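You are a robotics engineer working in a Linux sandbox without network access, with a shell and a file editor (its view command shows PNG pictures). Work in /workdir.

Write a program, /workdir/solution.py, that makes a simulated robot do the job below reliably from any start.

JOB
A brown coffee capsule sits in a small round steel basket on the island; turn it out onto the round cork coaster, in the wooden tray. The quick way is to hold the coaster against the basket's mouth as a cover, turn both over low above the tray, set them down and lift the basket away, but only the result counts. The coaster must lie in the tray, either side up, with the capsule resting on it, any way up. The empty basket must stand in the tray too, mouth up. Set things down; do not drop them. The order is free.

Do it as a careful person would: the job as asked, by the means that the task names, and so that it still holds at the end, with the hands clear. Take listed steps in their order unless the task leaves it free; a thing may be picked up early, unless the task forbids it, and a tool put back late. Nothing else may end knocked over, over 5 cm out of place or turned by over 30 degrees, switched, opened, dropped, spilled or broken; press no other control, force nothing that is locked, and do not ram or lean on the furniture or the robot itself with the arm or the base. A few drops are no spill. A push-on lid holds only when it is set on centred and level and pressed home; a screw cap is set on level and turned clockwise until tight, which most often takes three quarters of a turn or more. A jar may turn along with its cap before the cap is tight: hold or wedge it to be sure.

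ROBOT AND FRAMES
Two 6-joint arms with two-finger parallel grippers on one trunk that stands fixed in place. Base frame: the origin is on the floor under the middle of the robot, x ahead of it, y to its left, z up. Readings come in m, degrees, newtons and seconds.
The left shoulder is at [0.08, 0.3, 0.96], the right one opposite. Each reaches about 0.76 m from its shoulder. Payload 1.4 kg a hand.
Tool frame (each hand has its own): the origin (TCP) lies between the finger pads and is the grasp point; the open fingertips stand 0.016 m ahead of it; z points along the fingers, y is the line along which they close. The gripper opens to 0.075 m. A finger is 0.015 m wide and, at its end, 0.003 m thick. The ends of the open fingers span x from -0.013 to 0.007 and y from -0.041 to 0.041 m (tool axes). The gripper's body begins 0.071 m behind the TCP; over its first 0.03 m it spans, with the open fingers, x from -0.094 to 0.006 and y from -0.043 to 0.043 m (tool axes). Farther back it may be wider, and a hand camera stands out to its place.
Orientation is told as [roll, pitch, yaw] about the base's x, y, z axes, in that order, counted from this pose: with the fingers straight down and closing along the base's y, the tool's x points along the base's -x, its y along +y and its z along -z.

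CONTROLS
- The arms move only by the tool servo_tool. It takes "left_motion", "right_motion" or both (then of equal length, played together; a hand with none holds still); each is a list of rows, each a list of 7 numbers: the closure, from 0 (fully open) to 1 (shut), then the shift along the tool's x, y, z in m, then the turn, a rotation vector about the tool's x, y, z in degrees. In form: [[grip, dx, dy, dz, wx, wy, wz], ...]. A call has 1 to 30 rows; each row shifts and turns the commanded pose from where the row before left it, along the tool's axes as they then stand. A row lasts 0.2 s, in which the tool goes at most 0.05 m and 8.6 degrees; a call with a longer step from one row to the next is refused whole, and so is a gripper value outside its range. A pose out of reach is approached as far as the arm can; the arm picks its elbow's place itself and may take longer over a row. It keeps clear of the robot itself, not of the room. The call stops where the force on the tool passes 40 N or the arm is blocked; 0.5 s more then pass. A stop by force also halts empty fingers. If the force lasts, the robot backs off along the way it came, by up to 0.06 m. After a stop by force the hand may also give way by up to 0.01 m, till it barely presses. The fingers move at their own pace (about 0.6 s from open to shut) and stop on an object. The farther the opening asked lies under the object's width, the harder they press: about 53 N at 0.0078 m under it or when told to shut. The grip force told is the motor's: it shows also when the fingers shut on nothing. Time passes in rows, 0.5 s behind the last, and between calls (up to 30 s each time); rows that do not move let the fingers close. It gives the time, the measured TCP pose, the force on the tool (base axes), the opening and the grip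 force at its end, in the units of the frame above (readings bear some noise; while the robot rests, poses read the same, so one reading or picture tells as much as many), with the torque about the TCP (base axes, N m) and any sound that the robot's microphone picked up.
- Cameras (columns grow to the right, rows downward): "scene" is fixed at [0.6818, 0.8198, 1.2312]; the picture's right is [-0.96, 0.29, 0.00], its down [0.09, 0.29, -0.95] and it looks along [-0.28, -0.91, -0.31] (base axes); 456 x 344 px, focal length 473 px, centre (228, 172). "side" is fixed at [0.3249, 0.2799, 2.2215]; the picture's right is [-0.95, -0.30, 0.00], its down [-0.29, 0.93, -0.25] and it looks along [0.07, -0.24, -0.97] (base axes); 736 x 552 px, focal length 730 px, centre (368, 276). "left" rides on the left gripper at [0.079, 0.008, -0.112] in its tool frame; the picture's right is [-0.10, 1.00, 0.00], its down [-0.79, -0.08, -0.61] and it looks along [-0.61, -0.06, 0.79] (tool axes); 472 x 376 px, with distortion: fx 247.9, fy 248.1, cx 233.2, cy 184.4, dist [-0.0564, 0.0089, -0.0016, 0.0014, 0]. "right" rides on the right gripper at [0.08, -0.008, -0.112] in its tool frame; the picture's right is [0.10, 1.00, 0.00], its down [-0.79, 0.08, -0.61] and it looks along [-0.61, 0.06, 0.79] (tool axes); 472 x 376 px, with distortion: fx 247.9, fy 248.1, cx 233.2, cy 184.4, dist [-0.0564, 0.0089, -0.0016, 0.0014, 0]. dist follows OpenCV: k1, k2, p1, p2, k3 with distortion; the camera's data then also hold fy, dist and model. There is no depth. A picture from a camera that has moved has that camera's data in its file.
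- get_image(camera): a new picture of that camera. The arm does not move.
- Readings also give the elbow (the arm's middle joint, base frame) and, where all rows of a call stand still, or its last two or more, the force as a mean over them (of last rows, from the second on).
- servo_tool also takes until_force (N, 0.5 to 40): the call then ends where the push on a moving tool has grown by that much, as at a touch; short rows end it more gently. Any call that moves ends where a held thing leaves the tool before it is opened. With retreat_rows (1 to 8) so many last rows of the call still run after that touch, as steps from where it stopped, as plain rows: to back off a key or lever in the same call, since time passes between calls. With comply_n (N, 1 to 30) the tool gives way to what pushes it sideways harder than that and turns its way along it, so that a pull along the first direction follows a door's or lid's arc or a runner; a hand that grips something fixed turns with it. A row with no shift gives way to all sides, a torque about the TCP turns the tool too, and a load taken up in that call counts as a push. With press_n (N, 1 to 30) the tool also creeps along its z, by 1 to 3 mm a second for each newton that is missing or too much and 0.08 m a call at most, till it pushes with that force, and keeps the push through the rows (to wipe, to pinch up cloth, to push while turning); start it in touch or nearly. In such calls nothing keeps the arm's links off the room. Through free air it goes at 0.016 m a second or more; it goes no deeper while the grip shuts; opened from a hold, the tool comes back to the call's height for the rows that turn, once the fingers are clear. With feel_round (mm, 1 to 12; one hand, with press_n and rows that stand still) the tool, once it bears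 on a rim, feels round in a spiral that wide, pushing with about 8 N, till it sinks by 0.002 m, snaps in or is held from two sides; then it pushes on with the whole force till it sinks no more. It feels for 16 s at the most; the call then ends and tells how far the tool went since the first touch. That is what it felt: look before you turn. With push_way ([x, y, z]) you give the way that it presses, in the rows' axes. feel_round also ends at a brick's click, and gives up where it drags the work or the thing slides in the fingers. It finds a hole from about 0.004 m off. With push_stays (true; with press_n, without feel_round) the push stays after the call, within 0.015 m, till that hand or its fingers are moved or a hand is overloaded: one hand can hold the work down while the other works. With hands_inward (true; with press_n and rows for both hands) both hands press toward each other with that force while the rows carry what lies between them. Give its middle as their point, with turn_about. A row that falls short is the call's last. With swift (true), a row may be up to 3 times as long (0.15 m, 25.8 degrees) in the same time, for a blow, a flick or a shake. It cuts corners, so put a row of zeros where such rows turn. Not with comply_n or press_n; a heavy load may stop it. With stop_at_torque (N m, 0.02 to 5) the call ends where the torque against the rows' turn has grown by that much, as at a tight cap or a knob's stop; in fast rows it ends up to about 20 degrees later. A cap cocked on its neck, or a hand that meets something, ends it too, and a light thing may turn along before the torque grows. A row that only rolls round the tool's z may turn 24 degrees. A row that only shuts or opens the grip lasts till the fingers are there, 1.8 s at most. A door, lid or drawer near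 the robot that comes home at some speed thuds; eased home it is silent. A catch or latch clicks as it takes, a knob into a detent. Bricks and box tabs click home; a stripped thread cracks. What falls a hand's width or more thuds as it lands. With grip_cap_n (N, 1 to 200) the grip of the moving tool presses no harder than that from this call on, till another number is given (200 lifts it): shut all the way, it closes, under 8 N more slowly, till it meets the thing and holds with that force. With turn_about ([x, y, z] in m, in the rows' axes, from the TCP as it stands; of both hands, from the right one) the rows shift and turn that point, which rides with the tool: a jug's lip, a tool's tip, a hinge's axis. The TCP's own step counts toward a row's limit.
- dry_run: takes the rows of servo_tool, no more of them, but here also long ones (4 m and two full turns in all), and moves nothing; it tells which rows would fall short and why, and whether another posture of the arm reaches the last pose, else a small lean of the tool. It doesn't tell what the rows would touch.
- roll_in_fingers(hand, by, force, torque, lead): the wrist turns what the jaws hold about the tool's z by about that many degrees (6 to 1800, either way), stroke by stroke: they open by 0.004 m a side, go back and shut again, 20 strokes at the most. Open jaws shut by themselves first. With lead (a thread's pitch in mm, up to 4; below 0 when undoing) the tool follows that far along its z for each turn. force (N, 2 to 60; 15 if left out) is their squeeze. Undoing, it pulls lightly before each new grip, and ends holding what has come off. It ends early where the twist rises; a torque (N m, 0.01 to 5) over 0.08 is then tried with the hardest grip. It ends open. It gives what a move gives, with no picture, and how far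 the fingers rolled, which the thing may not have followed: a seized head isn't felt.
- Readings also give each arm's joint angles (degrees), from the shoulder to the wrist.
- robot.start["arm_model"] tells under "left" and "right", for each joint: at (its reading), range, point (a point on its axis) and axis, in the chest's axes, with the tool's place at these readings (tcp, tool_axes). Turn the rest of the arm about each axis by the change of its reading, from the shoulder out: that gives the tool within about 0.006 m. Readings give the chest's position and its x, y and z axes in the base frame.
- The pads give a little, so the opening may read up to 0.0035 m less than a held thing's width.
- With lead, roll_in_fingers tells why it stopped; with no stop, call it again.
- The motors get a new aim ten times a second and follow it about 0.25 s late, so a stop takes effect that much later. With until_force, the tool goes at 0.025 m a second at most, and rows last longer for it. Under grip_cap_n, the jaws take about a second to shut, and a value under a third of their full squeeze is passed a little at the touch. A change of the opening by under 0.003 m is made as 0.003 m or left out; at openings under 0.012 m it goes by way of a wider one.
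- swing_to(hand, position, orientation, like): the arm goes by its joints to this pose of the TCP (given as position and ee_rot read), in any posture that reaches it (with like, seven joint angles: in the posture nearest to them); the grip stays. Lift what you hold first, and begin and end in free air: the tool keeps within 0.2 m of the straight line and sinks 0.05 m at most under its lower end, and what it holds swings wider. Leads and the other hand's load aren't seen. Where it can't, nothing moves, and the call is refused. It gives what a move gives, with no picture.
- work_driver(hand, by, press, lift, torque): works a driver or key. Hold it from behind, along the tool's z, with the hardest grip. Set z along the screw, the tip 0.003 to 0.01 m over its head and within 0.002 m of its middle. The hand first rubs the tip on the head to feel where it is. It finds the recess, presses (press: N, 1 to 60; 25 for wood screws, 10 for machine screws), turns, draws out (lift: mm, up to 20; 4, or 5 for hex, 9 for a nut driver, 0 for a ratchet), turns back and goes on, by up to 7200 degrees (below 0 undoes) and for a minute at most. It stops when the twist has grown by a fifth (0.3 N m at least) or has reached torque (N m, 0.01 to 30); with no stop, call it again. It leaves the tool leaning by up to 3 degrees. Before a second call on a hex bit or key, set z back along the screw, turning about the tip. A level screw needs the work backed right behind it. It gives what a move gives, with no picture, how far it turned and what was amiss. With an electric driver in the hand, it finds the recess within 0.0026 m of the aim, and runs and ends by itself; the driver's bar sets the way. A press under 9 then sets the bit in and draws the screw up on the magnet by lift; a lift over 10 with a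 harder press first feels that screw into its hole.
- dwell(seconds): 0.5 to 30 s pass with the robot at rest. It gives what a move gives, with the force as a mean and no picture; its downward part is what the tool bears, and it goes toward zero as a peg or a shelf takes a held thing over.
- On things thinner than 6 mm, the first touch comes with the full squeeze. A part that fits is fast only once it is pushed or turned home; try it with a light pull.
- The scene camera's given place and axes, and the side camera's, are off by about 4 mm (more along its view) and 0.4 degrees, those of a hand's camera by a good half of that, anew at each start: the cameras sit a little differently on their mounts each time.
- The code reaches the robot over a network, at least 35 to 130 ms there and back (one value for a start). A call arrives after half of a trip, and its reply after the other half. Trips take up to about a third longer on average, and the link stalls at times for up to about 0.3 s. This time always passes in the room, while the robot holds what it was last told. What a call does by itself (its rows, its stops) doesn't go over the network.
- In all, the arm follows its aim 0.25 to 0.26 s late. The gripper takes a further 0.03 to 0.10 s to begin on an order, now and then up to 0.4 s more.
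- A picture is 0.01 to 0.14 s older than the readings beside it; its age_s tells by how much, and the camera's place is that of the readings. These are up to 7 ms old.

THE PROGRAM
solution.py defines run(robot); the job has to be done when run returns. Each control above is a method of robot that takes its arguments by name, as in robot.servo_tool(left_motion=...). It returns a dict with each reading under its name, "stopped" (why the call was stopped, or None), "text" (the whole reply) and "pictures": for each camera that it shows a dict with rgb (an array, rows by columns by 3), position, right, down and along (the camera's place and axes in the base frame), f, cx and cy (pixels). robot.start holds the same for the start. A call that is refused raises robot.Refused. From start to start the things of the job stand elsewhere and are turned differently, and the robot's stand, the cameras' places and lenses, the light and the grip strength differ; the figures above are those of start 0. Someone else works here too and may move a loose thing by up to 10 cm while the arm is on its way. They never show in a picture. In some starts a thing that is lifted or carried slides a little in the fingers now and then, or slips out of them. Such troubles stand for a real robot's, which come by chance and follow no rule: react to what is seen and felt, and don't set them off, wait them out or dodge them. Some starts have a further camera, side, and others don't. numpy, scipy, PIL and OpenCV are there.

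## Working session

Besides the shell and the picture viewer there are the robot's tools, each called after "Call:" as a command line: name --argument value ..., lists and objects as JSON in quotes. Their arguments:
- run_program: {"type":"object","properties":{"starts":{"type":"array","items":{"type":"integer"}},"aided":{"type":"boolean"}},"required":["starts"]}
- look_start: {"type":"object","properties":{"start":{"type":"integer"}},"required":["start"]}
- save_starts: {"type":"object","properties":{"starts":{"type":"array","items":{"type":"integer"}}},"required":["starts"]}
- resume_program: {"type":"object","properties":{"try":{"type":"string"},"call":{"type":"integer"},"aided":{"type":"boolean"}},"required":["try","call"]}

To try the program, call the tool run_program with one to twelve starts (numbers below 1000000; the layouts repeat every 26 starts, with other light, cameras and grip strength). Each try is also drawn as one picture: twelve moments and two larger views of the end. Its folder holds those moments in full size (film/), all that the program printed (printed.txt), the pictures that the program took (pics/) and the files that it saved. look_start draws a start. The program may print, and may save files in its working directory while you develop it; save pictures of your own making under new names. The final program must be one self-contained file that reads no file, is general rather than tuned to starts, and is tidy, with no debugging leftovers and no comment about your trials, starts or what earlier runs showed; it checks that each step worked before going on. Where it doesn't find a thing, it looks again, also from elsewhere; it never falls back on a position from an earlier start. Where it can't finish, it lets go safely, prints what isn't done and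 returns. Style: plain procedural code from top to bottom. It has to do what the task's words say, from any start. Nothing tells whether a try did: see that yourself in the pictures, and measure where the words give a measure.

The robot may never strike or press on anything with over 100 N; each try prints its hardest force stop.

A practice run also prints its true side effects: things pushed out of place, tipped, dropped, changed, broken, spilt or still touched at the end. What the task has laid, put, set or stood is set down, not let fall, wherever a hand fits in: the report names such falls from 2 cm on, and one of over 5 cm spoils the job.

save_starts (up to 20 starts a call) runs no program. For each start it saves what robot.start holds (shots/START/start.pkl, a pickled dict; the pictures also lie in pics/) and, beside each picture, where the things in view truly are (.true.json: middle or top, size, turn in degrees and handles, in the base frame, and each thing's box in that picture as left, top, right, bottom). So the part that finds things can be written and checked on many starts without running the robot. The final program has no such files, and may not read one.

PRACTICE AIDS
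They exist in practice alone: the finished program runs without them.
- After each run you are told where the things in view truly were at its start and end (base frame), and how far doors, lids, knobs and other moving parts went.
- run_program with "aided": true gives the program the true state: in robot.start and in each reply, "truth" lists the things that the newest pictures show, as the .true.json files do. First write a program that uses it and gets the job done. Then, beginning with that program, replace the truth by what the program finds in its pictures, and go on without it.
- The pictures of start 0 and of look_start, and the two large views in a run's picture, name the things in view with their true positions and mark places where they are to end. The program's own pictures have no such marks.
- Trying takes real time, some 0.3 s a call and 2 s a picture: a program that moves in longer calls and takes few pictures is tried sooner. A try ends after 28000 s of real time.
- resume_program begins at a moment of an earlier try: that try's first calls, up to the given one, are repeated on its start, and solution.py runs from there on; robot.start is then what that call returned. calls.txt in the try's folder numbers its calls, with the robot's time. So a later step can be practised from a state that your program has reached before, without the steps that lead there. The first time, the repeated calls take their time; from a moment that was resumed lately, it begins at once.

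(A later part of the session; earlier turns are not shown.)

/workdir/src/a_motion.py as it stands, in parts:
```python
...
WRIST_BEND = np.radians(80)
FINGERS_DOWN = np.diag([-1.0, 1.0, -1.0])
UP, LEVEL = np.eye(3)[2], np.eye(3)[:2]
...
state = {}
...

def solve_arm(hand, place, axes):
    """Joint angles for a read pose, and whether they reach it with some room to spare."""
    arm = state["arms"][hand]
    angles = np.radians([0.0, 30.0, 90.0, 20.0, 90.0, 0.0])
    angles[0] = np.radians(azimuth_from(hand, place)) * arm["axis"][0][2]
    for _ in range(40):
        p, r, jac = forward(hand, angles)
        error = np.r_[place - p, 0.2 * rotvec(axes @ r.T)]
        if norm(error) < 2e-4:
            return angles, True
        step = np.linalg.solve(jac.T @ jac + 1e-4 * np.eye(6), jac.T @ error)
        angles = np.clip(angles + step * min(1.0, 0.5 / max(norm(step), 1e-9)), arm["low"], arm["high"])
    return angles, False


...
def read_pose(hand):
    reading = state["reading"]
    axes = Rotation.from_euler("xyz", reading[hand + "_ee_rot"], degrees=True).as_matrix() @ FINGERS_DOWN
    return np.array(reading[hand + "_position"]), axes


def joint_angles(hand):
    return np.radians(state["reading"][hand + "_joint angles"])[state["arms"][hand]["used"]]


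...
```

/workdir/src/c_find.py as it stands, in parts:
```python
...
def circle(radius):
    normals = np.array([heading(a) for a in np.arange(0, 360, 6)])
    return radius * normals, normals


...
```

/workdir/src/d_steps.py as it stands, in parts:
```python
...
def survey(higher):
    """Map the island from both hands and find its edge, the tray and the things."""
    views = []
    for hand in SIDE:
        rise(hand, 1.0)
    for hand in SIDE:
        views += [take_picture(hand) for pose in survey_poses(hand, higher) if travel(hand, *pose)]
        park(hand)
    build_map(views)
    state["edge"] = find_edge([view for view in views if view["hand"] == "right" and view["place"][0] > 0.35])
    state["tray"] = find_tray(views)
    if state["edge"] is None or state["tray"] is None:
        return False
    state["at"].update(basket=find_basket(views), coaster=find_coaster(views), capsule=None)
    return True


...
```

```bash
cd /workdir && cat src/b_map.py; cat src/zdbg.py; cat b.sh; cat lg.sh; cat sm.py; ls; ls -d */031_* 2>/dev/null
```

```text
# ---------------------------------------------------------------- cameras

def take_picture(hand):
    """A picture of a hand's camera with the readings that belong to it."""
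    reply = state["robot"].get_image(camera=hand)
    DEBUG_pic(hand, reply)
    picture = reply["pictures"][hand]
    tcp, tool = read_pose(hand)
    axes = Rotation.from_matrix(np.array([picture["right"], picture["down"], picture["along"]]).T).as_matrix()
    view = {"hand": hand, "rgb": np.ascontiguousarray(picture["rgb"]), "read": (np.array(picture["position"]), axes),
            "lens": np.array([[picture["f"], 0, picture["cx"]], [0, picture.get("fy", picture["f"]), picture["cy"]],
                              [0, 0, 1.0]]),
            "dist": np.array(picture.get("dist", np.zeros(5)), float), "tcp": tcp, "tool": tool,
            "jacobian": forward(hand, joint_angles(hand))[2]}
    place_view(view, np.zeros(6))
    view["free"] = not_hidden(view, width(hand))
    add_shades(view)
    return view


def place_view(view, error):
    """Set the camera's pose from an error of the tool's reading: a shift and a turn about the TCP."""
    rot, (place, axes) = cv2.Rodrigues(error[3:])[0], view["read"]
    view.update(error=error, place=view["tcp"] + error[:3] + rot @ (place - view["tcp"]), axes=rot @ axes)


def project(view, points):
    local = (np.asarray(points) - view["place"]) @ view["axes"]
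    depth = np.maximum(local[..., 2], 0.55 * np.linalg.norm(local, axis=-1))
    x, y = local[..., 0] / depth, local[..., 1] / depth
    k1, k2, p1, p2, k3 = view["dist"]
    r2 = x * x + y * y
    radial = 1 + r2 * (k1 + r2 * (k2 + r2 * k3))
    x, y = x * radial + 2 * p1 * x * y + p2 * (r2 + 2 * x * x), y * radial + p1 * (r2 + 2 * y * y) + 2 * p2 * x * y
    pixels = np.stack([x, y], -1) * np.diag(view["lens"])[:2] + view["lens"][:2, 2]
    return np.where(local[..., 2:] < depth[..., None], -1e3, pixels)


def sight_lines(view, pixels):
    flat = cv2.undistortPoints(np.asarray(pixels, float).reshape(-1, 1, 2), view["lens"], view["dist"])[:, 0]
    return np.c_[flat, np.ones(len(flat))]


def on_level(view, lines, z):
    rays = lines @ view["axes"].T
    return view["place"] + rays * ((z - view["place"][2]) / np.minimum(rays[:, 2:], -1e-3))


def sample(image, pixels):
    flat = np.asarray(pixels, np.float32).reshape(-1, 2)
    grid = np.resize(flat, (-(-len(flat) // 1000), 1000, 2))
    values = cv2.remap(image, grid, None, cv2.INTER_LINEAR).reshape((-1,) + image.shape[2:])
    return values[:len(flat)].reshape(pixels.shape[:-1] + image.shape[2:])


def not_hidden(view, opening):
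    """1 where the picture shows the room, 0 where it shows the gripper."""
    free = np.ones(view["rgb"].shape[:2], np.uint8)
    outline = np.array([(0.006, -0.004, 0.019), (0.006, 0.007, 0.019), (-0.014, -0.004, 0.019), (-0.014, 0.007, 0.019),
                        (-0.018, 0.033, -0.03), (-0.018, -0.004, -0.07), (-0.018, 0.04, -0.064),
                        (-0.06, -0.004, -0.07), (-0.06, 0.04, -0.07)]) + [0, opening / 2, 0]
    for side in (-1, 1):
        local = (view["tcp"] + outline * [1, side, 1] @ view["tool"].T - view["place"]) @ view["axes"]
        pixels = (local / local[:, 2:]) @ view["lens"].T
        cv2.fillConvexPoly(free, cv2.convexHull(pixels[:, :2].astype(np.int32)), 0)
    free[int(view["lens"][1, 2] + 0.28 * view["lens"][1, 1]):] = 0
    free[[0, -1]], free[:, [0, -1]] = 0, 0
    return free.astype(np.float32)


def level_grid(low, high, cell, z):
    x, y = np.meshgrid(np.arange(low[0], high[0], cell), np.arange(low[1], high[1], cell), indexing="ij")
    return np.stack([x, y, np.full_like(x, z)], -1)


def pixel_size(view, points):
    """The long side of what one pixel covers of a level surface."""
    offset = points - view["place"]
    return (offset @ view["axes"][:, 2]) ** 2 / (view["lens"][0, 0] * np.maximum(-offset[..., 2], 1e-3))


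def add_shades(view):
    """The picture as logarithms: how light each pixel is, and how much yellower and redder than the granite."""
    red, green, blue = cv2.split(np.log(cv2.GaussianBlur(view["rgb"].astype(np.float32), (0, 0), 0.6) + 12))
    yellow, reddish = state["granite"][view["hand"]].astype(np.float32)
    view.update(light=green, yellow=green - blue - yellow, red=red - green - reddish)
    view["wood"] = np.clip((view["yellow"] - 0.06) / 0.16, 0, 1)
    view["rust"] = view["red"] - 0.5 * view["yellow"]
    view["glow"] = red - 0.5 * blue


# ---------------------------------------------------------------- map of the island's top

def find_marks(view):
    """Speckles of the granite, described as seen from straight above."""
    cell = 0.0012
    grid = level_grid(WORK_LOW - 0.05, WORK_HIGH + 0.1, cell, TOP)
    pixels = project(view, grid)
    grey = cv2.cvtColor(view["rgb"], cv2.COLOR_RGB2GRAY)
    near = view["place"][2] - TOP < 0.2
    flat = cv2.GaussianBlur(sample(cv2.GaussianBlur(grey, (0, 0), 0.8) if near else grey, pixels), (0, 0), 0.8)
    usable = view["free"] * (cv2.blur(view["yellow"], (9, 9)) < 0.4)
    usable = ((sample(usable, pixels) > 0.9) & (pixel_size(view, grid) < 0.0035)).astype(np.uint8)
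    sift = cv2.SIFT_create(contrastThreshold=0.025)
    spots = {(k.pt, k.size): k for k in sift.detect(flat, cv2.erode(usable, np.ones((7, 7), np.uint8)))}
    for spot in spots.values():
        spot.angle = 0.0
    spots, looks = sift.compute(flat, list(spots.values())) if spots else ([], None)
    places = grid[0, 0] + cell * np.array([(k.pt[1] - 0.25, k.pt[0] - 0.25, 0) for k in spots]).reshape(-1, 3)
    view["marks"] = project(view, places)
    view["looks"] = looks
    view["lines"] = sight_lines(view, view["marks"]) if len(places) else places


def match_marks(first, second, within):
    """Index pairs of the speckles that two pictures share."""
    if min(len(first["lines"]), len(second["lines"])) < 12:
        return np.zeros((0, 2), int)
    a, b = (on_level(v, v["lines"], TOP)[:, :2].astype(np.float32) for v in (first, second))
    close = (np.abs(a[:, None, 0] - b[:, 0]) < within) & (np.abs(a[:, None, 1] - b[:, 1]) < within)
    found = cv2.BFMatcher().knnMatch(first["looks"], second["looks"], 2, close.astype(np.uint8))
    pairs = np.array([(m[0].queryIdx, m[0].trainIdx) for m in found
                      if len(m) == 2 and m[0].distance < min(0.8 * m[1].distance, 300)]).reshape(-1, 2)
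    if len(pairs) >= 12:
        good = cv2.findHomography(a[pairs[:, 0]] * 1e3, b[pairs[:, 1]] * 1e3, cv2.RANSAC, 1.8)[1]
        if good is not None and good.sum() >= 12:
            pairs = pairs[good[:, 0] > 0]
            return pairs[::len(pairs) // 150 + 1]
    return np.zeros((0, 2), int)


def misfit(first, second, pairs):
    """Pixel distances between shared speckles, softened against wrong matches."""
    gap = project(first, on_level(second, second["lines"][pairs[:, 1]], TOP)) - first["marks"][pairs[:, 0]]
    return (gap / (1 + (gap ** 2).sum(1, keepdims=True)) ** 0.25).ravel()


def build_map(views):
    """Fit the joints' offsets so that all pictures agree on the granite, and keep the pictures as the map."""
    for view in views:
        find_marks(view)
    for hand in SIDE:
        own = [view for view in views if view["hand"] == hand and len(view["marks"])]
        for i, name in enumerate(("yellow", "red") if own else ()):
            shades = [sample(cv2.blur(view[name], (7, 7)), view["marks"]) for view in own]
            state["granite"][hand][i] += np.median(np.concatenate(shades))
    for view in views:
        add_shades(view)
    links = [(a, b, match_marks(a, b, 0.07)) for i, a in enumerate(views) for b in views[:i]]
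    links = [link for link in links if len(link[2])]

    def residuals(x):
        state["offsets"] = {hand: x[6 * i:6 * i + 6] * JOINT_SPREAD for i, hand in enumerate(SIDE)}
        for view, rest in zip(views, x[12:].reshape(-1, 6)):
            place_view(view, expected_error(view["hand"], view["jacobian"]) + rest * POSE_SPREAD)
        return np.concatenate([x] + [misfit(*link) for link in links]
                              + [misfit(b, a, pairs[:, ::-1]) for a, b, pairs in links])

    residuals(least_squares(residuals, np.zeros(12 + 6 * len(views)), max_nfev=25).x)
    state["map"] = views
    return len(links)


def look(hand):
    """Take a picture, find its true pose on the map and correct the hand's reading by it."""
    view, assumed, change = take_picture(hand), error_at(hand, joint_angles(hand)), np.zeros(6)

    def residuals(x, links):
        place_view(view, assumed + x * POSE_SPREAD)
        return np.concatenate([x] + [0.7 * misfit(view, other, pairs) for other, pairs in links if len(pairs)])

    place_view(view, assumed)
    for within in (0.1, 0.02):
        find_marks(view)
        links = [(other, match_marks(view, other, within)) for other in state["map"]]
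        change = least_squares(residuals, change, max_nfev=25, args=(links,)).x
        place_view(view, assumed + change * POSE_SPREAD)
    state["rest"][hand] = state["rest"][hand] + change * POSE_SPREAD
    DEBUG("look", sum(len(pairs) for _, pairs in links), (state["rest"][hand] * [1e3, 1e3, 1e3, 57, 57, 57]).round(1))
    return view


import pickle, time
np.set_printoptions(precision=4,suppress=True,linewidth=170)
DBG={'n':0,'T':{},'lines':[],'snaps':True}
NAMES={'basket':'moka basket','coaster':'cork coaster','capsule':'coffee capsule'}
def LOG(*a):
    with open('log.txt','a') as f: print(*a,file=f)
def DEBUG_move(h):
    r=state['reading']; p,R=true_pose(h); cp,cR=true_aim(h)
    LOG(f"     {h[0]} t={r['time_s']:.1f} p={p} lag={((p-cp)*1000).round(1)} w={r[h+'_width']} F={r[h+'_contact_force']} gf={r[h+'_gripper_force']} {(r['stopped'] or '')[:200]}")
    extra=[l for l in r['text'].split('\n') if not l.startswith(('time_s','left_','right_','chest','left joints','right joints','stopped'))]
    if extra: LOG('  TEXT',extra)
    if r['stopped'] or extra: print('t=%.0f'%r['time_s'],(r['stopped'] or '')[:90],str(extra)[:90])
def DEBUG_pic(c,r,tag=''):
    DBG['n']+=1
    pickle.dump((tag,c,r,state['reading'],{k:state.get(k) for k in ('at','edge','tray','rest')}),open('p%03d.pkl'%DBG['n'],'wb'))
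    for t in r.get('truth',[]):
        o=DBG['T'].get(t['name'])
        if o and 'centre' in t and t['name']=='wooden tray' and norm(np.array(o['centre'])-t['centre'])>.004: LOG('TRAY MOVED',o['centre'],t['centre']); print('TRAY MOVED',o['centre'],t['centre'])
    DBG['T'].update({t['name']+('T' if 'top' in t else ''):t for t in r.get('truth',[])}); LOG('  PIC',DBG['n']-1,c,tag)
def DEBUG_start(): DEBUG_pic('start',state['robot'].start)
def DEBUG_true(thing):
    t=DBG['T'].get(NAMES[thing]); return '' if t is None else f"true {t['centre']} yaw {t['yaw']} tilt {t['tilt']}"
def DEBUG_snap(h,tag):
    DBG['last']=tag
    if DBG['snaps'] and DBG['T']:
        DEBUG_pic(h,state['robot'].get_image(camera=h),tag); LOG('SNAP',tag,'w',width(h),DEBUG_true(tag.split()[0]))
    return True
def DEBUG_found(thing): LOG('FOUND',thing,state['at'][thing],DEBUG_true(thing))
def DEBUG(*a):
    if a[0]=='carry': print(a[1],end=' ')
    LOG(' D',*[np.round(x,4) if isinstance(x,(float,np.ndarray,np.floating)) else x for x in a])
cat src/[a-y]_*.py src/zdbg.py > solution.py; python3 -m pyflakes solution.py 2>/dev/null; python3 -c "import ast;ast.parse(open('solution.py').read())"
grep -v -e '^     [lr] t=' -e '^  PIC' -e ' -9.0' -e 'basket fits' runs/$1/log.txt
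# python3 sm.py 'run globs' : one line per run with the events
import sys,re,glob,numpy as np
for d in sorted(sum([glob.glob('runs/'+p) for p in sys.argv[1].split()],[])):
    ev=[]; last={}; pulled=False; prev=''
    for l in open(d+'/log.txt'):
        m=re.search(r'true \[([^\]]*)\] yaw (\S+) tilt (\S+)',l); w=l.split()
        if l.startswith(' D carry'): ev.append('|'+w[2])
        if l.startswith(' D basket by'): ev.append('%s %.0f'%(w[3],float(w[4])))
        if 'TEXT' in l or 'TRAY' in l: ev.append(l.strip()[:80])
        if re.match(r'     [lr] t=',l) and l.split('gf=')[1].split()[1:]: ev.append('STOP '+' '.join(l.split('gf=')[1].split()[1:])[:70])
        if l.startswith(' D plan'): ev.append('plan '+' '.join(w[2:]))
        if l.startswith(' D STAY'): ev.append('STAY')
        if l.startswith(' D still') and 'None' in l: ev.append('lost')
        if l.startswith(' D pull'): pulled=True; ev.append('pull'+('TOP' if 'True' in l else ''))
        if l.startswith(' D left'): ev[-1]+=' %.0f'%(float(w[-1])*1e3); pulled=True
        if l.startswith(' D sight'): ev.append('sight %s'%w[-1][:4])
        if l.startswith('FOUND') and w[2]=='None': ev.append('NONE '+w[1])
        if m:
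            th=w[1]; p=np.array(eval(m.group(1)))
            if l.startswith('SNAP'):
                if w[2]=='behind': pulled=True; ev.append('pull')
                if w[2]=='around' and th=='coaster': ev.append('x%.0f'%(((p[0]-.31+.01)%.05-.01)*1e3))
                if w[2]=='gripped': ev.append('grip w%.1f d%.0f'%(float(w[4])*1e3,np.linalg.norm((p-last[th])[:2])*1e3))
                if w[2] in('lifted','carried','inboard','laid','down'):
                    ex={'basket':0,'capsule':0,'coaster':{'inboard':27,'carried':29,'laid':36,'down':0}.get(w[2],0)}[th]
                    if abs(float(m.group(3))-ex)>4: ev.append('%s tilt %s'%(w[2],m.group(3)))
            elif th in last and np.linalg.norm((p-last[th])[:2])>.015 and not pulled and not(th=='capsule' and last[th][1]<0): ev.append('MOVED %s %s'%(th,(p-last[th])[:2].round(3)))
            if l.startswith('FOUND') and not prev.startswith(' D still'): pulled=False
            last[th]=p
        prev=l
    print(d[5:],'; '.join(ev))
b.sh
base.py
cam.py
ds.py
e1.py
e2.py
e3.py
e4.py
e5.py
ed.py
fault.py
fin.py
final_019.py
final_022.py
final_029.py
j5.py
j6.py
kin.py
lg.sh
mk.py
mont.py
off.py
pics
pl.py
pv.py
r.py
runs
shots
show.py
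sm.py
solution.py
src
src_011
src_014
start0
summ.py
t1.py
t10.py
t11.py
t12.py
t13.py
t14.py
t15.py
t16.py
t17.py
t18.py
t19.py
t2.py
t20.py
t21.py
t22.py
t23.py
t24.py
t25.py
t26.py
t27.py
t28.py
t29.py
t3.py
t30.py
t31.py
t32.py
t4.py
t5.py
t6.py
t7.py
t8.py
t9.py
tile.py
truepose.py
tswing.py
tswing2.py
v
z.py
runs/031_start120205
runs/031_start141421
runs/031_start161803
runs/031_start223606
runs/031_start27182
runs/031_start301029
runs/031_start31417
runs/031_start466920
runs/031_start57721
runs/031_start693147
runs/031_start866025
runs/031_start915965
v/031_start223606.png
v/031_start466920.png
```

```bash
cd /workdir && ls runs/031_start223606 runs/031_start223606/pics | head -100; tail -n 75 runs/031_start223606/calls.txt | cut -c1-220; cat runs/031_start223606/printed.txt; cat pv.py
```

```text
runs/031_start223606:
calls.txt
film
film.png
pics
printed.txt
solution.py

runs/031_start223606/pics:
000_left.json
000_left.png
000_right.json
000_right.png
000_scene.json
000_scene.png
000_side.json
000_side.png
003_left.json
003_left.png
006_left.json
006_left.png
008_left.json
008_left.png
010_left.json
010_left.png
014_right.json
014_right.png
016_right.json
016_right.png
019_right.json
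019_right.png
021_right.json
021_right.png
026_right.json
026_right.png
028_right.json
028_right.png
030_right.json
030_right.png
054_left.json
054_left.png
059_right.json
059_right.png
062_right.json
062_right.png
064_right.json
064_right.png
073_right.json
073_right.png
077_right.json
077_right.png
080_right.json
080_right.png
082_right.json
082_right.png
088_right.json
088_right.png
093_left.json
093_left.png
095_left.json
095_left.png
126_left.json
126_left.png
129_left.json
129_left.png
131_left.json
131_left.png
133_left.json
133_left.png
143_left.json
143_left.png
166_left.json
166_left.png
168_left.json
168_left.png
170_left.json
170_left.png
179_left.json
179_left.png
200_left.json
200_left.png
202_left.json
202_left.png
204_left.json
204_left.png
207_left.json
207_left.png
209_left.json
209_left.png
211_left.json
211_left.png
213_left.json
213_left.png
216_left.json
216_left.png
218_left.json
218_left.png
220_left.json
220_left.png
222_left.json
145 190.3 s servo_tool
146 191.7 s servo_tool
147 192.5 s servo_tool
148 193.3 s servo_tool
149 195.9 s servo_tool
150 197.9 s servo_tool
151 199.8 s servo_tool
152 199.9 s get_image
153 201.1 s servo_tool
154 202.3 s servo_tool
155 203.1 s servo_tool
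156 203.9 s servo_tool
157 204.7 s servo_tool
158 205.6 s servo_tool
159 206.4 s servo_tool
160 207.2 s servo_tool
161 208.0 s servo_tool
162 208.9 s servo_tool
163 209.7 s servo_tool
164 210.5 s servo_tool
165 211.3 s servo_tool
166 212.2 s servo_tool
167 213.2 s servo_tool
168 214.7 s servo_tool
169 216.6 s servo_tool
170 217.5 s servo_tool
171 217.6 s get_image
172 219.6 s servo_tool
173 219.7 s get_image
174 221.7 s servo_tool
175 221.8 s get_image
176 224.1 s servo_tool
177 224.2 s get_image
178 226.6 s servo_tool
179 226.7 s get_image
180 229.7 s servo_tool
181 229.8 s get_image
182 232.1 s servo_tool
183 232.2 s get_image
184 236.3 s servo_tool
185 236.4 s get_image
186 237.9 s servo_tool
187 238.1 s get_image
188 239.3 s servo_tool
189 239.4 s get_image
190 241.3 s servo_tool
191 241.4 s get_image
192 242.6 s servo_tool
193 243.4 s servo_tool
194 244.2 s servo_tool
195 245.7 s servo_tool
196 246.5 s servo_tool
197 247.3 s servo_tool
198 248.1 s servo_tool
199 251.5 s servo_tool
200 253.5 s servo_tool
201 255.4 s servo_tool
202 255.5 s get_image
203 256.6 s servo_tool
204 257.9 s servo_tool
205 258.7 s servo_tool
206 259.5 s servo_tool
207 260.3 s servo_tool
208 261.1 s servo_tool
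209 261.9 s servo_tool
210 262.8 s servo_tool
211 263.6 s servo_tool
212 264.4 s servo_tool
213 265.2 s servo_tool
214 266.3 s servo_tool
215 267.7 s servo_tool
216 268.7 s servo_tool
217 269.9 s servo_tool
218 270.0 s get_image
219 273.0 s servo_tool
import sys,cv2,numpy as np,glob
n=int(sys.argv[1]); d=sys.argv[2]; ims=[]
for i in sys.argv[3].split(','):
    f=glob.glob('runs/%s/pics/%03d_*.png'%(d,int(i)))[0]
    im=cv2.imread(f)[:290].copy(); cv2.putText(im,f[-13:],(3,282),0,.5,(0,255,0),1); ims.append(im)
while len(ims)%n: ims.append(ims[0]*0)
cv2.imwrite('v/t.png',np.vstack([np.hstack(ims[i:i+n]) for i in range(0,len(ims),n)]))
```

```bash
cd /workdir && sh b.sh && echo built
```

```text
built
```

Call:
run_program --starts '[223606,466920]' --aided true

```text
start 223606: the program ran to its end; ended at 190 s after 153 calls; force stops 0; side effects: none; picture: runs/032_start223606/film.png
truly, at the start (base frame, m): cork coaster middle [0.485, -0.188, 0.878], turned -58.0 degrees; wooden tray top [0.429, 0.196, 0.884], turned 79.0 degrees; coffee capsule middle [0.46, -0.07, 0.892], turned -90.0 degrees; moka basket middle [0.46, -0.07, 0.888], turned -90.0 degrees; wooden tray middle [0.429, 0.196, 0.895], turned 79.0 degrees; egg middle [0.695, -0.323, 0.9], turned 157.0 degrees; egg middle [0.683, -0.267, 0.9], turned 167.0 degrees; teaspoon middle [0.68, -0.45, 0.877], turned -21.0 degrees; earthenware dish middle [0.7, -0.29, 0.891], turned 85.0 degrees
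truly, at the end (base frame, m): cork coaster middle [0.45, 0.24, 0.887], turned -38.0 degrees; wooden tray top [0.429, 0.196, 0.884], turned 78.0 degrees; coffee capsule middle [0.457, 0.24, 0.904], turned -56.0 degrees; moka basket middle [0.367, 0.119, 0.897], turned -77.0 degrees; wooden tray middle [0.429, 0.196, 0.895], turned 78.0 degrees
basket coaster capsule

start 466920: the program ran to its end; ended at 250 s after 216 calls; force stops 0; side effects: none; picture: runs/032_start466920/film.png
truly, at the start (base frame, m): cork coaster middle [0.592, -0.217, 0.878], turned 65.0 degrees; wooden tray top [0.51, 0.25, 0.884], turned -90.0 degrees; coffee capsule middle [0.51, -0.07, 0.892], turned -90.0 degrees; moka basket middle [0.51, -0.07, 0.888], turned -90.0 degrees; wooden tray middle [0.51, 0.25, 0.895], turned -90.0 degrees; egg middle [0.733, -0.267, 0.9], turned 167.0 degrees; egg middle [0.745, -0.323, 0.9], turned 157.0 degrees; earthenware dish middle [0.75, -0.29, 0.891], turned 85.0 degrees
truly, at the end (base frame, m): cork coaster middle [0.525, 0.294, 0.887], turned 96.0 degrees; wooden tray top [0.51, 0.25, 0.884], turned -90.0 degrees; coffee capsule middle [0.531, 0.293, 0.904], turned -33.0 degrees; moka basket middle [0.466, 0.16, 0.897], turned -58.0 degrees; wooden tray middle [0.51, 0.25, 0.895], turned -90.0 degrees
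basket coaster capsule
```

```bash
cd /workdir && for s in 223606 466920; do grep get_image runs/031_start$s/calls.txt | awk '{printf "%s(%s) ",$1,$2}'; echo; ls runs/031_start$s/pics/*.png | xargs -n1 basename | tr '\n' ' '; echo; done; cat runs/031_start223606/pics/143_left.json; sh lg.sh 032_start223606 | tail -40
```

```text
3(3.6) 5(5.8) 7(8.5) 9(10.6) 12(16.4) 14(18.5) 16(21.3) 18(23.3) 21(36.3) 23(38.2) 25(40.1) 44(68.5) 48(76.3) 50(78.1) 52(80.4) 60(87.3) 63(93.5) 65(95.8) 67(97.2) 72(102.9) 76(112.7) 78(114.8) 104(151.4) 106(153.6) 108(154.9) 110(156.4) 119(167.8) 140(185.9) 142(187.5) 144(189.1) 152(199.9) 171(217.6) 173(219.7) 175(221.8) 177(224.2) 179(226.7) 181(229.8) 183(232.2) 185(236.4) 187(238.1) 189(239.4) 191(241.4) 202(255.5) 218(270.0) 
000_left.png 000_right.png 000_scene.png 000_side.png 003_left.png 006_left.png 008_left.png 010_left.png 014_right.png 016_right.png 019_right.png 021_right.png 026_right.png 028_right.png 030_right.png 054_left.png 059_right.png 062_right.png 064_right.png 073_right.png 077_right.png 080_right.png 082_right.png 088_right.png 093_left.png 095_left.png 126_left.png 129_left.png 131_left.png 133_left.png 143_left.png 166_left.png 168_left.png 170_left.png 179_left.png 200_left.png 202_left.png 204_left.png 207_left.png 209_left.png 211_left.png 213_left.png 216_left.png 218_left.png 220_left.png 222_left.png 234_left.png 251_left.png 
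4(4.7) 6(6.8) 8(9.5) 10(11.7) 13(17.4) 15(19.5) 17(22.2) 19(24.1) 22(37.5) 25(46.7) 27(48.7) 46(71.7) 49(78.9) 51(80.6) 53(82.9) 59(87.9) 62(92.3) 64(94.2) 66(95.5) 72(101.7) 74(103.3) 76(105.4) 83(111.3) 86(116.6) 88(118.8) 90(120.2) 92(121.5) 97(126.7) 101(137.2) 103(139.1) 129(180.4) 131(182.5) 133(183.9) 135(185.5) 146(198.7) 165(214.5) 167(216.2) 169(217.9) 177(229.1) 194(243.8) 196(246.0) 198(248.1) 200(249.6) 202(251.6) 204(254.4) 206(257.6) 208(259.9) 210(264.4) 212(266.0) 214(267.4) 216(269.2) 224(280.1) 238(292.6) 
000_left.png 000_right.png 000_scene.png 000_side.png 004_left.png 007_left.png 009_left.png 011_left.png 015_right.png 017_right.png 020_right.png 022_right.png 027_right.png 031_left.png 033_left.png 056_left.png 060_right.png 062_right.png 065_right.png 072_right.png 075_right.png 078_right.png 080_right.png 087_right.png 089_right.png 092_right.png 100_right.png 103_right.png 106_right.png 108_right.png 110_right.png 116_right.png 121_left.png 123_left.png 154_left.png 156_left.png 158_left.png 160_left.png 172_left.png 193_left.png 195_left.png 197_left.png 206_left.png 224_left.png 226_left.png 228_left.png 230_left.png 233_left.png 235_left.png 237_left.png 239_left.png 242_left.png 244_left.png 246_left.png 248_left.png 257_left.png 271_left.png 
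{"position": [0.3469, 0.2669, 1.0454], "right": [0.2445, 0.9697, -0.0079], "down": [0.6542, -0.1591, 0.7394], "along": [0.7157, -0.1859, -0.6732], "f": 247.9, "cx": 233.2, "cy": 184.4, "fy": 248.1, "dist": [-0.0564, 0.0089, -0.0016, 0.0014, 0], "model": "radial", "age_s": 0.07} D coaster tray [0.4545 0.2416 0.891 ] 0.2213 0.1635
FOUND coaster [0.4545 0.2426 0.884 ] true [0.449, 0.24, 0.887] yaw -38.0 tilt 0
 D look 75 [ 1.3  0.1 -0.3  0.1 -0.1  0.1]
 D basket tray [0.3693 0.119  0.911 ] 0.5576
 D capsule basket [0.364  0.1273 0.914 ] 0.3073
FOUND capsule [0.3663 0.125  0.888 ] true [0.366, 0.119, 0.901] yaw -78.0 tilt 0
 D carry capsule
 D look 271 [ 0.3 -0.7  0.1  0.2 -0.2 -0. ]
 D basket tray [0.3683 0.125  0.911 ] 0.565
 D capsule basket [0.3647 0.1274 0.914 ] 0.2739
 D still capsule [ 0.0004 -0.0001  0.    ]
FOUND capsule [0.3667 0.1249 0.888 ] true [0.366, 0.119, 0.901] yaw -78.0 tilt 0
 D look 36 [ 0.2 -0.1 -0.1  0.3 -0.2  0. ]
 D basket tray [0.3687 0.1249 0.911 ] 0.5635
 D capsule basket [0.3623 0.1275 0.914 ] 0.312
 D still capsule [-0.0008  0.0006  0.    ]
FOUND capsule [0.3659 0.1255 0.888 ] true [0.366, 0.119, 0.901] yaw -78.0 tilt 0
SNAP capsule around w 0.0402 true [0.366, 0.119, 0.901] yaw -78.0 tilt 0
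SNAP capsule gripped w 0.0255 true [0.367, 0.12, 0.901] yaw -78.0 tilt 0
SNAP capsule lifted w 0.0255 true [0.367, 0.121, 0.936] yaw -78.0 tilt 1
SNAP capsule carried w 0.0255 true [0.456, 0.238, 0.938] yaw -57.0 tilt 0
 D look 0 [ 0.2 -0.1 -0.1  0.3 -0.2  0. ]
 D coaster tray [0.4505 0.2446 0.891 ] 0.1563 0.1561
 D still coaster [-0.0004  0.0011  0.    ]
FOUND coaster [0.4541 0.2437 0.884 ] true [0.449, 0.24, 0.887] yaw -38.0 tilt 0
SNAP capsule down w 0.0255 true [0.457, 0.24, 0.904] yaw -56.0 tilt 0
 D look 136 [ 1.4 -0.9  0.7  0.  -0.1 -0. ]
 D basket tray [0.3901 0.1458 0.911 ] 0.1953
 D capsule [0.4521 0.2458 0.903 ] 0.5858
FOUND capsule [0.4583 0.2428 0.891 ] true [0.457, 0.24, 0.904] yaw -56.0 tilt 0
 D look 268 [ 1.1 -0.2 -0.3  0.3 -0.1  0. ]
 D basket tray [0.3683 0.1255 0.911 ] 0.5858
FOUND basket [0.3693 0.1255 0.884 ] true [0.367, 0.119, 0.897] yaw -77.0 tilt 0
 D look 149 [ 1.1 -0.2  0.7  0.  -0.   0.1]
 D coaster tray [0.4561 0.2417 0.891 ] 0.216 0.1611
FOUND coaster [0.455  0.2427 0.884 ] true [0.45, 0.24, 0.887] yaw -38.0 tilt 0
 D look 155 [ 1.2 -0.3  0.8  0.  -0.   0.1]
 D basket tray [0.3903 0.1508 0.911 ] 0.1444
 D capsule [0.4523 0.2468 0.903 ] 0.5588
FOUND capsule [0.4585 0.243  0.891 ] true [0.457, 0.24, 0.904] yaw -56.0 tilt 0
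```

```bash
cd /workdir && python3 pv.py 4 031_start223606 126,129,131,133,143,166,168,170,179,200,202,204,207,209,211,213,216,218,220,222,234,251
```

```text
(no output)
```

View /workdir/v/t.png

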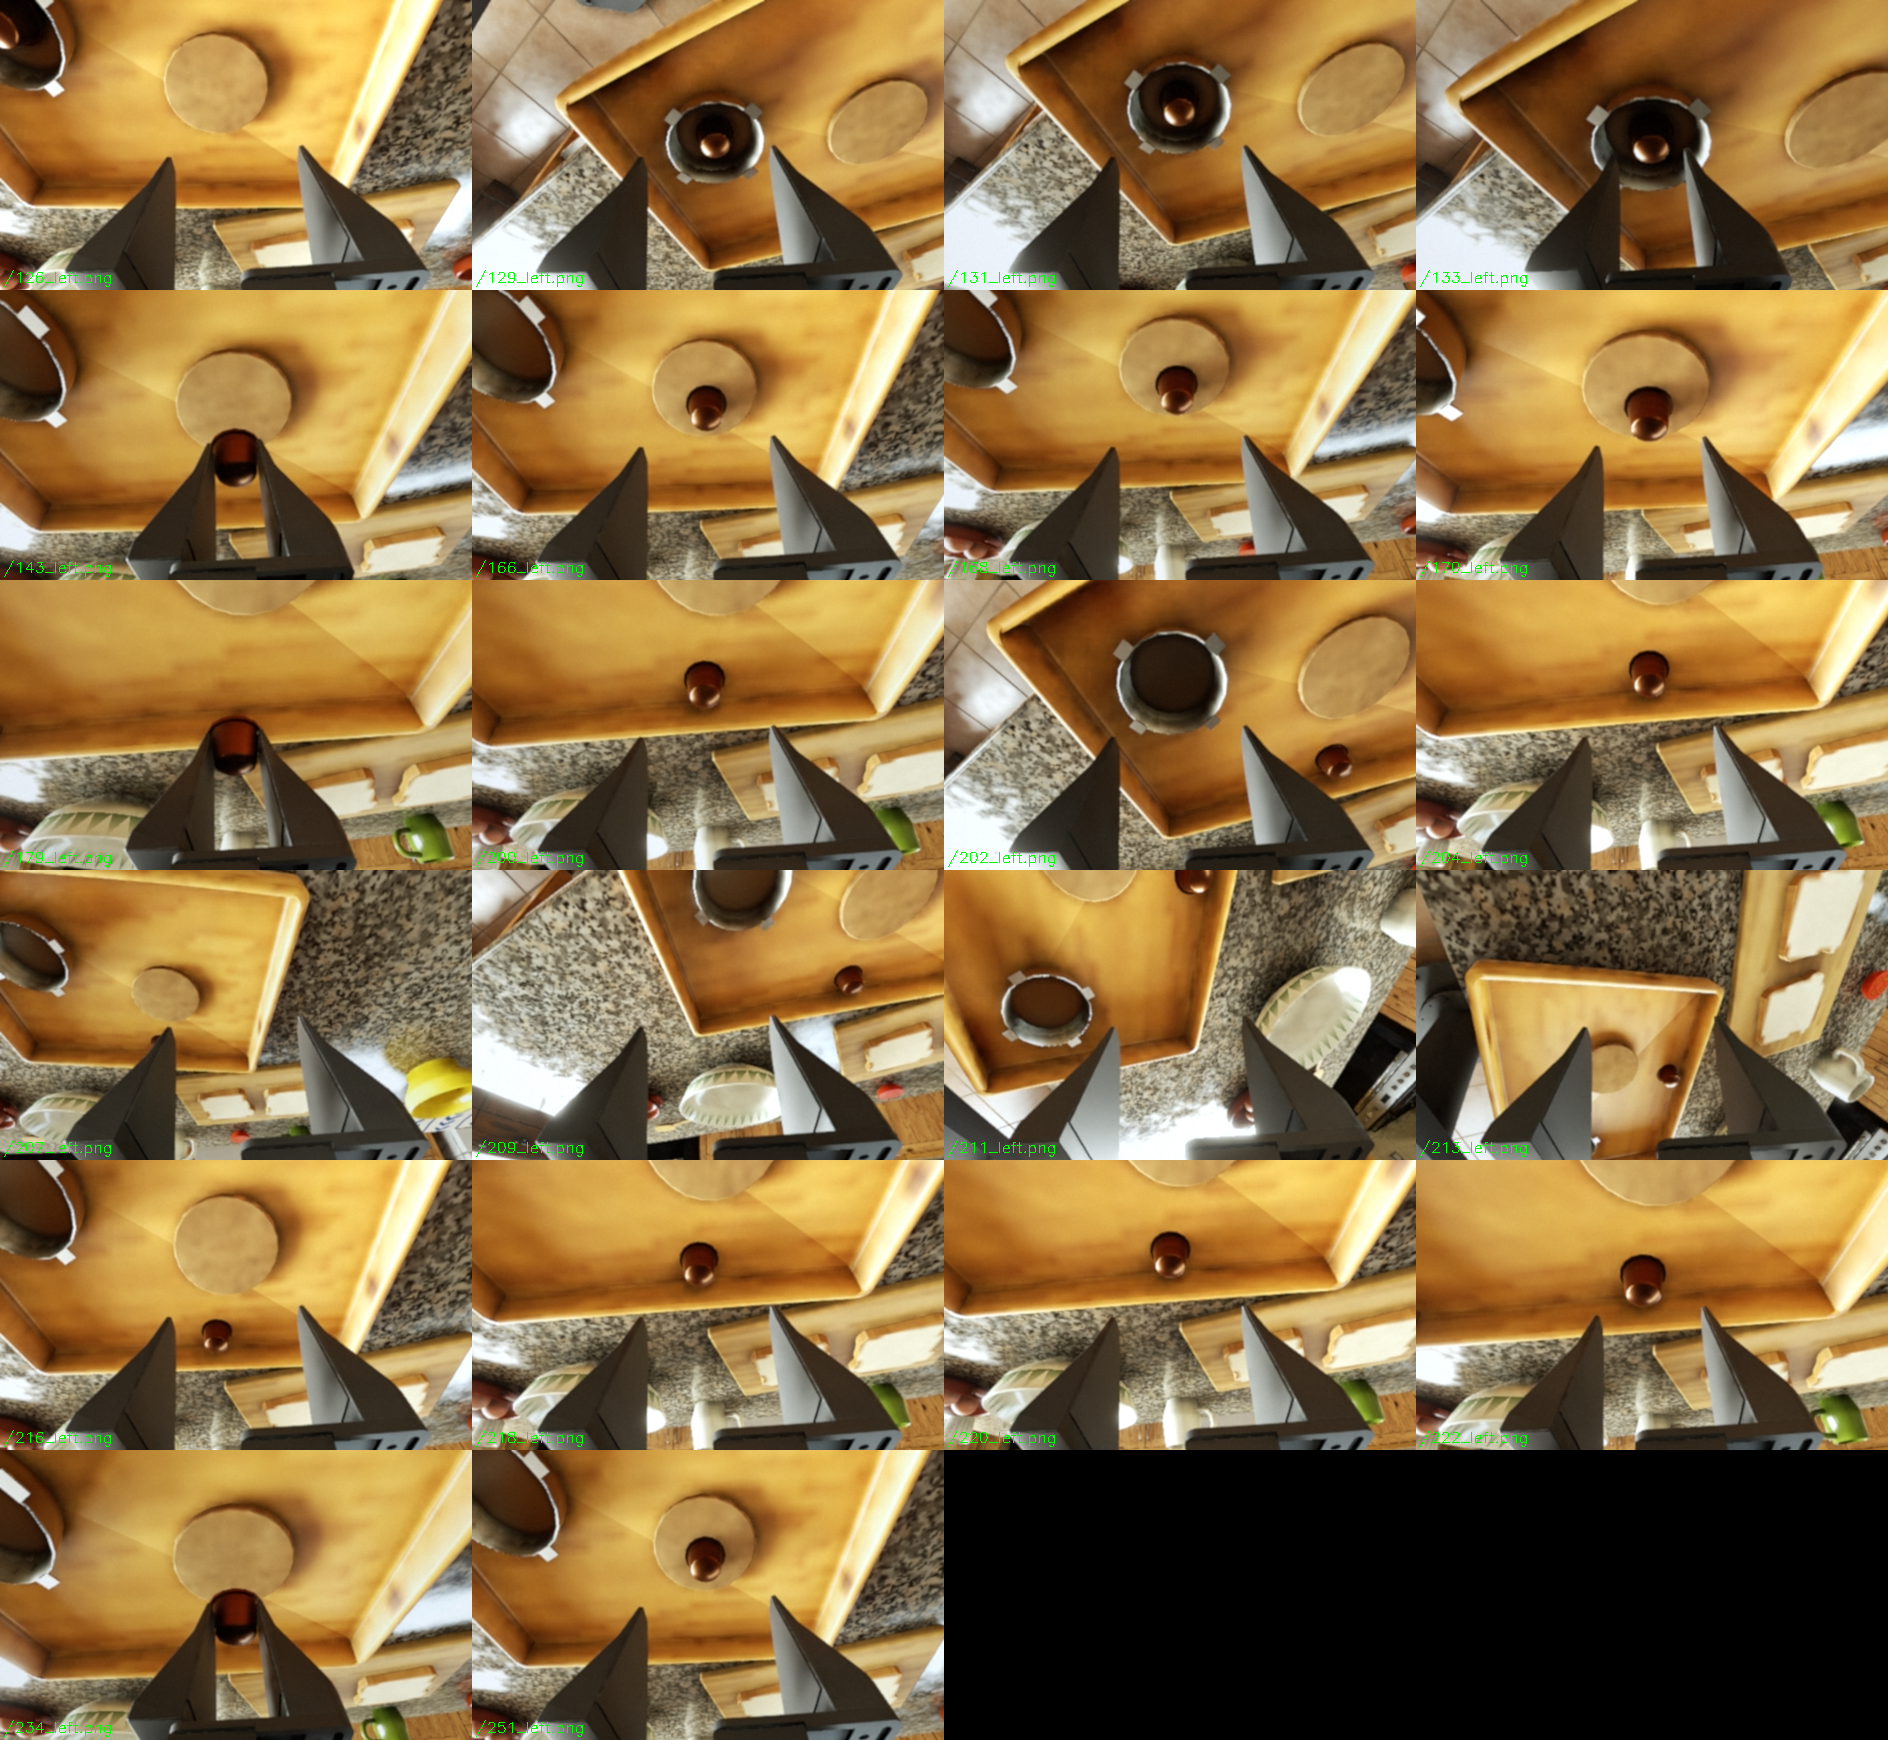

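```bash
cd /workdir && cat > rp.py <<'EOF'
# replay of an unaided try's pictures: load(run, debug run of the same start)
import sys,json,glob,pickle,numpy as np,cv2,os
from scipy.spatial.transform import Rotation
src=''.join(open(f).read() for f in sorted(glob.glob('/workdir/src/[a-y]_*.py')))
S={'DEBUG':lambda *a:print(' D',*[np.round(x,4) if isinstance(x,(float,np.ndarray,np.floating)) else x for x in a]) if S.get('V') else None,
   'DEBUG_pic':lambda *a:None,'DEBUG_found':lambda *a:None}
exec(src,S); state=S['state']
np.set_printoptions(precision=4,suppress=True,linewidth=170)
class R:
    def get_image(s,camera): return {'pictures':{camera:s.pic}}
def campose(p): return np.array(p['position']),Rotation.from_matrix(np.array([p['right'],p['down'],p['along']]).T).as_matrix()
def load(run,start):
    r=R(); r.start=start; S['set_up'](r); r.mount={}; r.run=run
    for h in ('left','right'):
        p,a=S['read_pose'](h); c,ca=campose(start['pictures'][h]); r.mount[h]=(a.T@(c-p),a.T@ca)
    state['reading']=dict(start)
    return r
def put(r,i,w=0.075,grip=None):
    f=glob.glob('runs/%s/pics/%03d_*.json'%(r.run,i))[0]; h=f.split('_')[-1][:-5]
    pic=json.load(open(f)); pic['rgb']=cv2.imread(f[:-5]+'.png')[...,::-1]; r.pic=pic
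    c,ca=campose(pic); a=ca@r.mount[h][1].T; p=c-a@r.mount[h][0]
    ang=S['solve_arm'](h,p,a)[0]; full=np.zeros(7); full[state['arms'][h]['used']]=np.degrees(ang)
    state['reading'].update({h+'_position':p,h+'_ee_rot':Rotation.from_matrix(a@S['FINGERS_DOWN'].T).as_euler('xyz',degrees=True),h+'_width':w,h+'_joint angles':full})
    state['grip'][h]=1-w/0.075 if grip is None else grip
    return h
def survey(r):
    idx=sorted(int(os.path.basename(f)[:3]) for f in glob.glob('runs/%s/pics/*.json'%r.run)); idx=[i for i in idx if i]
    views=[S['take_picture'](put(r,i)) for i in idx[:8]]
    S['build_map'](views)
    state['edge']=S['find_edge']([v for v in views if v['hand']=='right' and v['place'][0]>.35]); state['tray']=S['find_tray'](views)
    state['at'].update(basket=S['find_basket'](views),coaster=S['find_coaster'](views),capsule=None)
    return idx
def look(r,i,w=0.075,grip=None,keep=False):
    h=put(r,i,w,grip)
    if not keep: state['rest'][h]=np.zeros(6)
    return S['look'](h)
EOF
cat > t33.py <<'EOF'
from rp import *
for s,ids in ((223606,(54,126,129,131,133,143)),(466920,(56,154,156,158,160,172))):
    start=pickle.load(open('runs/032_start%d/p001.pkl'%s,'rb'))[2]
    r=load('031_start%d'%s,start); S['V']=0; survey(r); print(s,state['tray'])
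    S['V']=1
    state['at']['basket']=S['find_basket']([look(r,ids[0])],state['tray'][0]+[-.05,-.08,0])
    state['at']['coaster']=S['find_coaster']([look(r,ids[1])],state['tray'][0]); print('coaster',state['at']['coaster'])
    look(r,ids[2]); look(r,ids[3]); look(r,ids[4],.04,keep=True)
    v=look(r,ids[5],.0255,1,keep=True); print('held:',S['find_coaster']([v],state['at']['coaster']))
    cv2.imwrite('v/m%d.png'%s,(v['rgb'][...,::-1]*(0.4+0.6*v['free'][...,None])).astype(np.uint8))
cv2.imwrite('v/t.png',np.hstack([cv2.resize(cv2.imread('v/m%d.png'%s),None,fx=2,fy=2) for s in (223606,466920)]))
EOF
python3 t33.py
```

```text
223606 (array([0.4345, 0.203 , 0.875 ]), np.float64(-11.0))
 D look 66 [ 0.9 -0.1 -0.3  0.1 -0.1  0.1]
 D basket tray [0.3685 0.123  0.911 ] 0.5648
 D look 227 [ 1.4  1.   1.2 -0.   0.1  0.2]
 D coaster island [0.2445 0.013  0.882 ] -9.0 0.0
 D coaster tray [0.4505 0.241  0.891 ] 0.226 0.1721
coaster [0.4516 0.2426 0.884 ]
 D look 71 [ 0.8 -0.2 -0.6  0.2 -0.   0.1]
 D look 256 [ 0.  -0.9 -0.4  0.2 -0.1 -0. ]
 D look 27 [-0.1 -0.7 -0.3  0.2 -0.1  0. ]
 D look 0 [-0.1 -0.7 -0.3  0.2 -0.1  0. ]
 D coaster island [0.2616 0.0526 0.882 ] -9.0 0.0
 D coaster tray [0.5196 0.2006 0.891 ] 0.1872 0.1273
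held: [0.5377 0.2064 0.884 ]
466920 (array([0.4978, 0.2496, 0.875 ]), np.float64(1.0))
 D look 636 [0.8 1.  0.6 0.2 0.1 0. ]
 D basket tray [0.4558 0.1616 0.911 ] 0.5771
 D look 25 [-0.5  1.6 -0.3 -0.   0.2  0.2]
 D coaster island [0.3078 0.0596 0.882 ] -9.0 0.0
 D coaster tray [0.5098 0.2956 0.891 ] 0.2081 0.2195
coaster [0.5128 0.294  0.884 ]
 D look 691 [ 1.2  1.6 -0.5  0.1  0.2  0.1]
 D look 551 [0.9 1.6 0.2 0.1 0.2 0.1]
 D look 403 [ 1.9  1.9 -0.3  0.1  0.3  0.2]
 D look 0 [ 1.9  1.9 -0.3  0.1  0.3  0.2]
 D coaster island [0.3228 0.104  0.882 ] -9.0 0.0
 D coaster tray [0.5868 0.262  0.891 ] 0.1659 0.1351
held: [0.6024 0.2758 0.884 ]
```

```bash
cd /workdir && cat >> t33.py <<'EOF'
EOF
cat > t34.py <<'EOF'
from rp import *
out=[]
for s,ids in ((223606,(54,126,129,131,133,143)),(466920,(56,154,156,158,160,172))):
    start=pickle.load(open('runs/032_start%d/p001.pkl'%s,'rb'))[2]
    r=load('031_start%d'%s,start); S['V']=0; survey(r)
    state['at']['basket']=S['find_basket']([look(r,ids[0])],state['tray'][0]+[-.05,-.08,0])
    c=state['at']['coaster']=S['find_coaster']([look(r,ids[1])],state['tray'][0])
    look(r,ids[2]); look(r,ids[3]); look(r,ids[4],.04,keep=True)
    v=look(r,ids[5],.0255,1,keep=True); f=S['find_coaster']([v],c)
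    im=(v['rgb'][...,::-1]*(0.4+0.6*v['free'][...,None])).astype(np.uint8); im=cv2.resize(im,None,fx=2,fy=2)
    for p,col in ((c,(0,255,0)),(f,(255,0,0))):
        for q in S['project'](v,p+S['circle'](.042)[0]+[0,0,.007]): cv2.circle(im,tuple(int(x) for x in q*2),2,col,-1)
    out.append(im)
cv2.imwrite('v/t.png',np.hstack(out))
EOF
python3 t34.py
```

```text
(no output)
```

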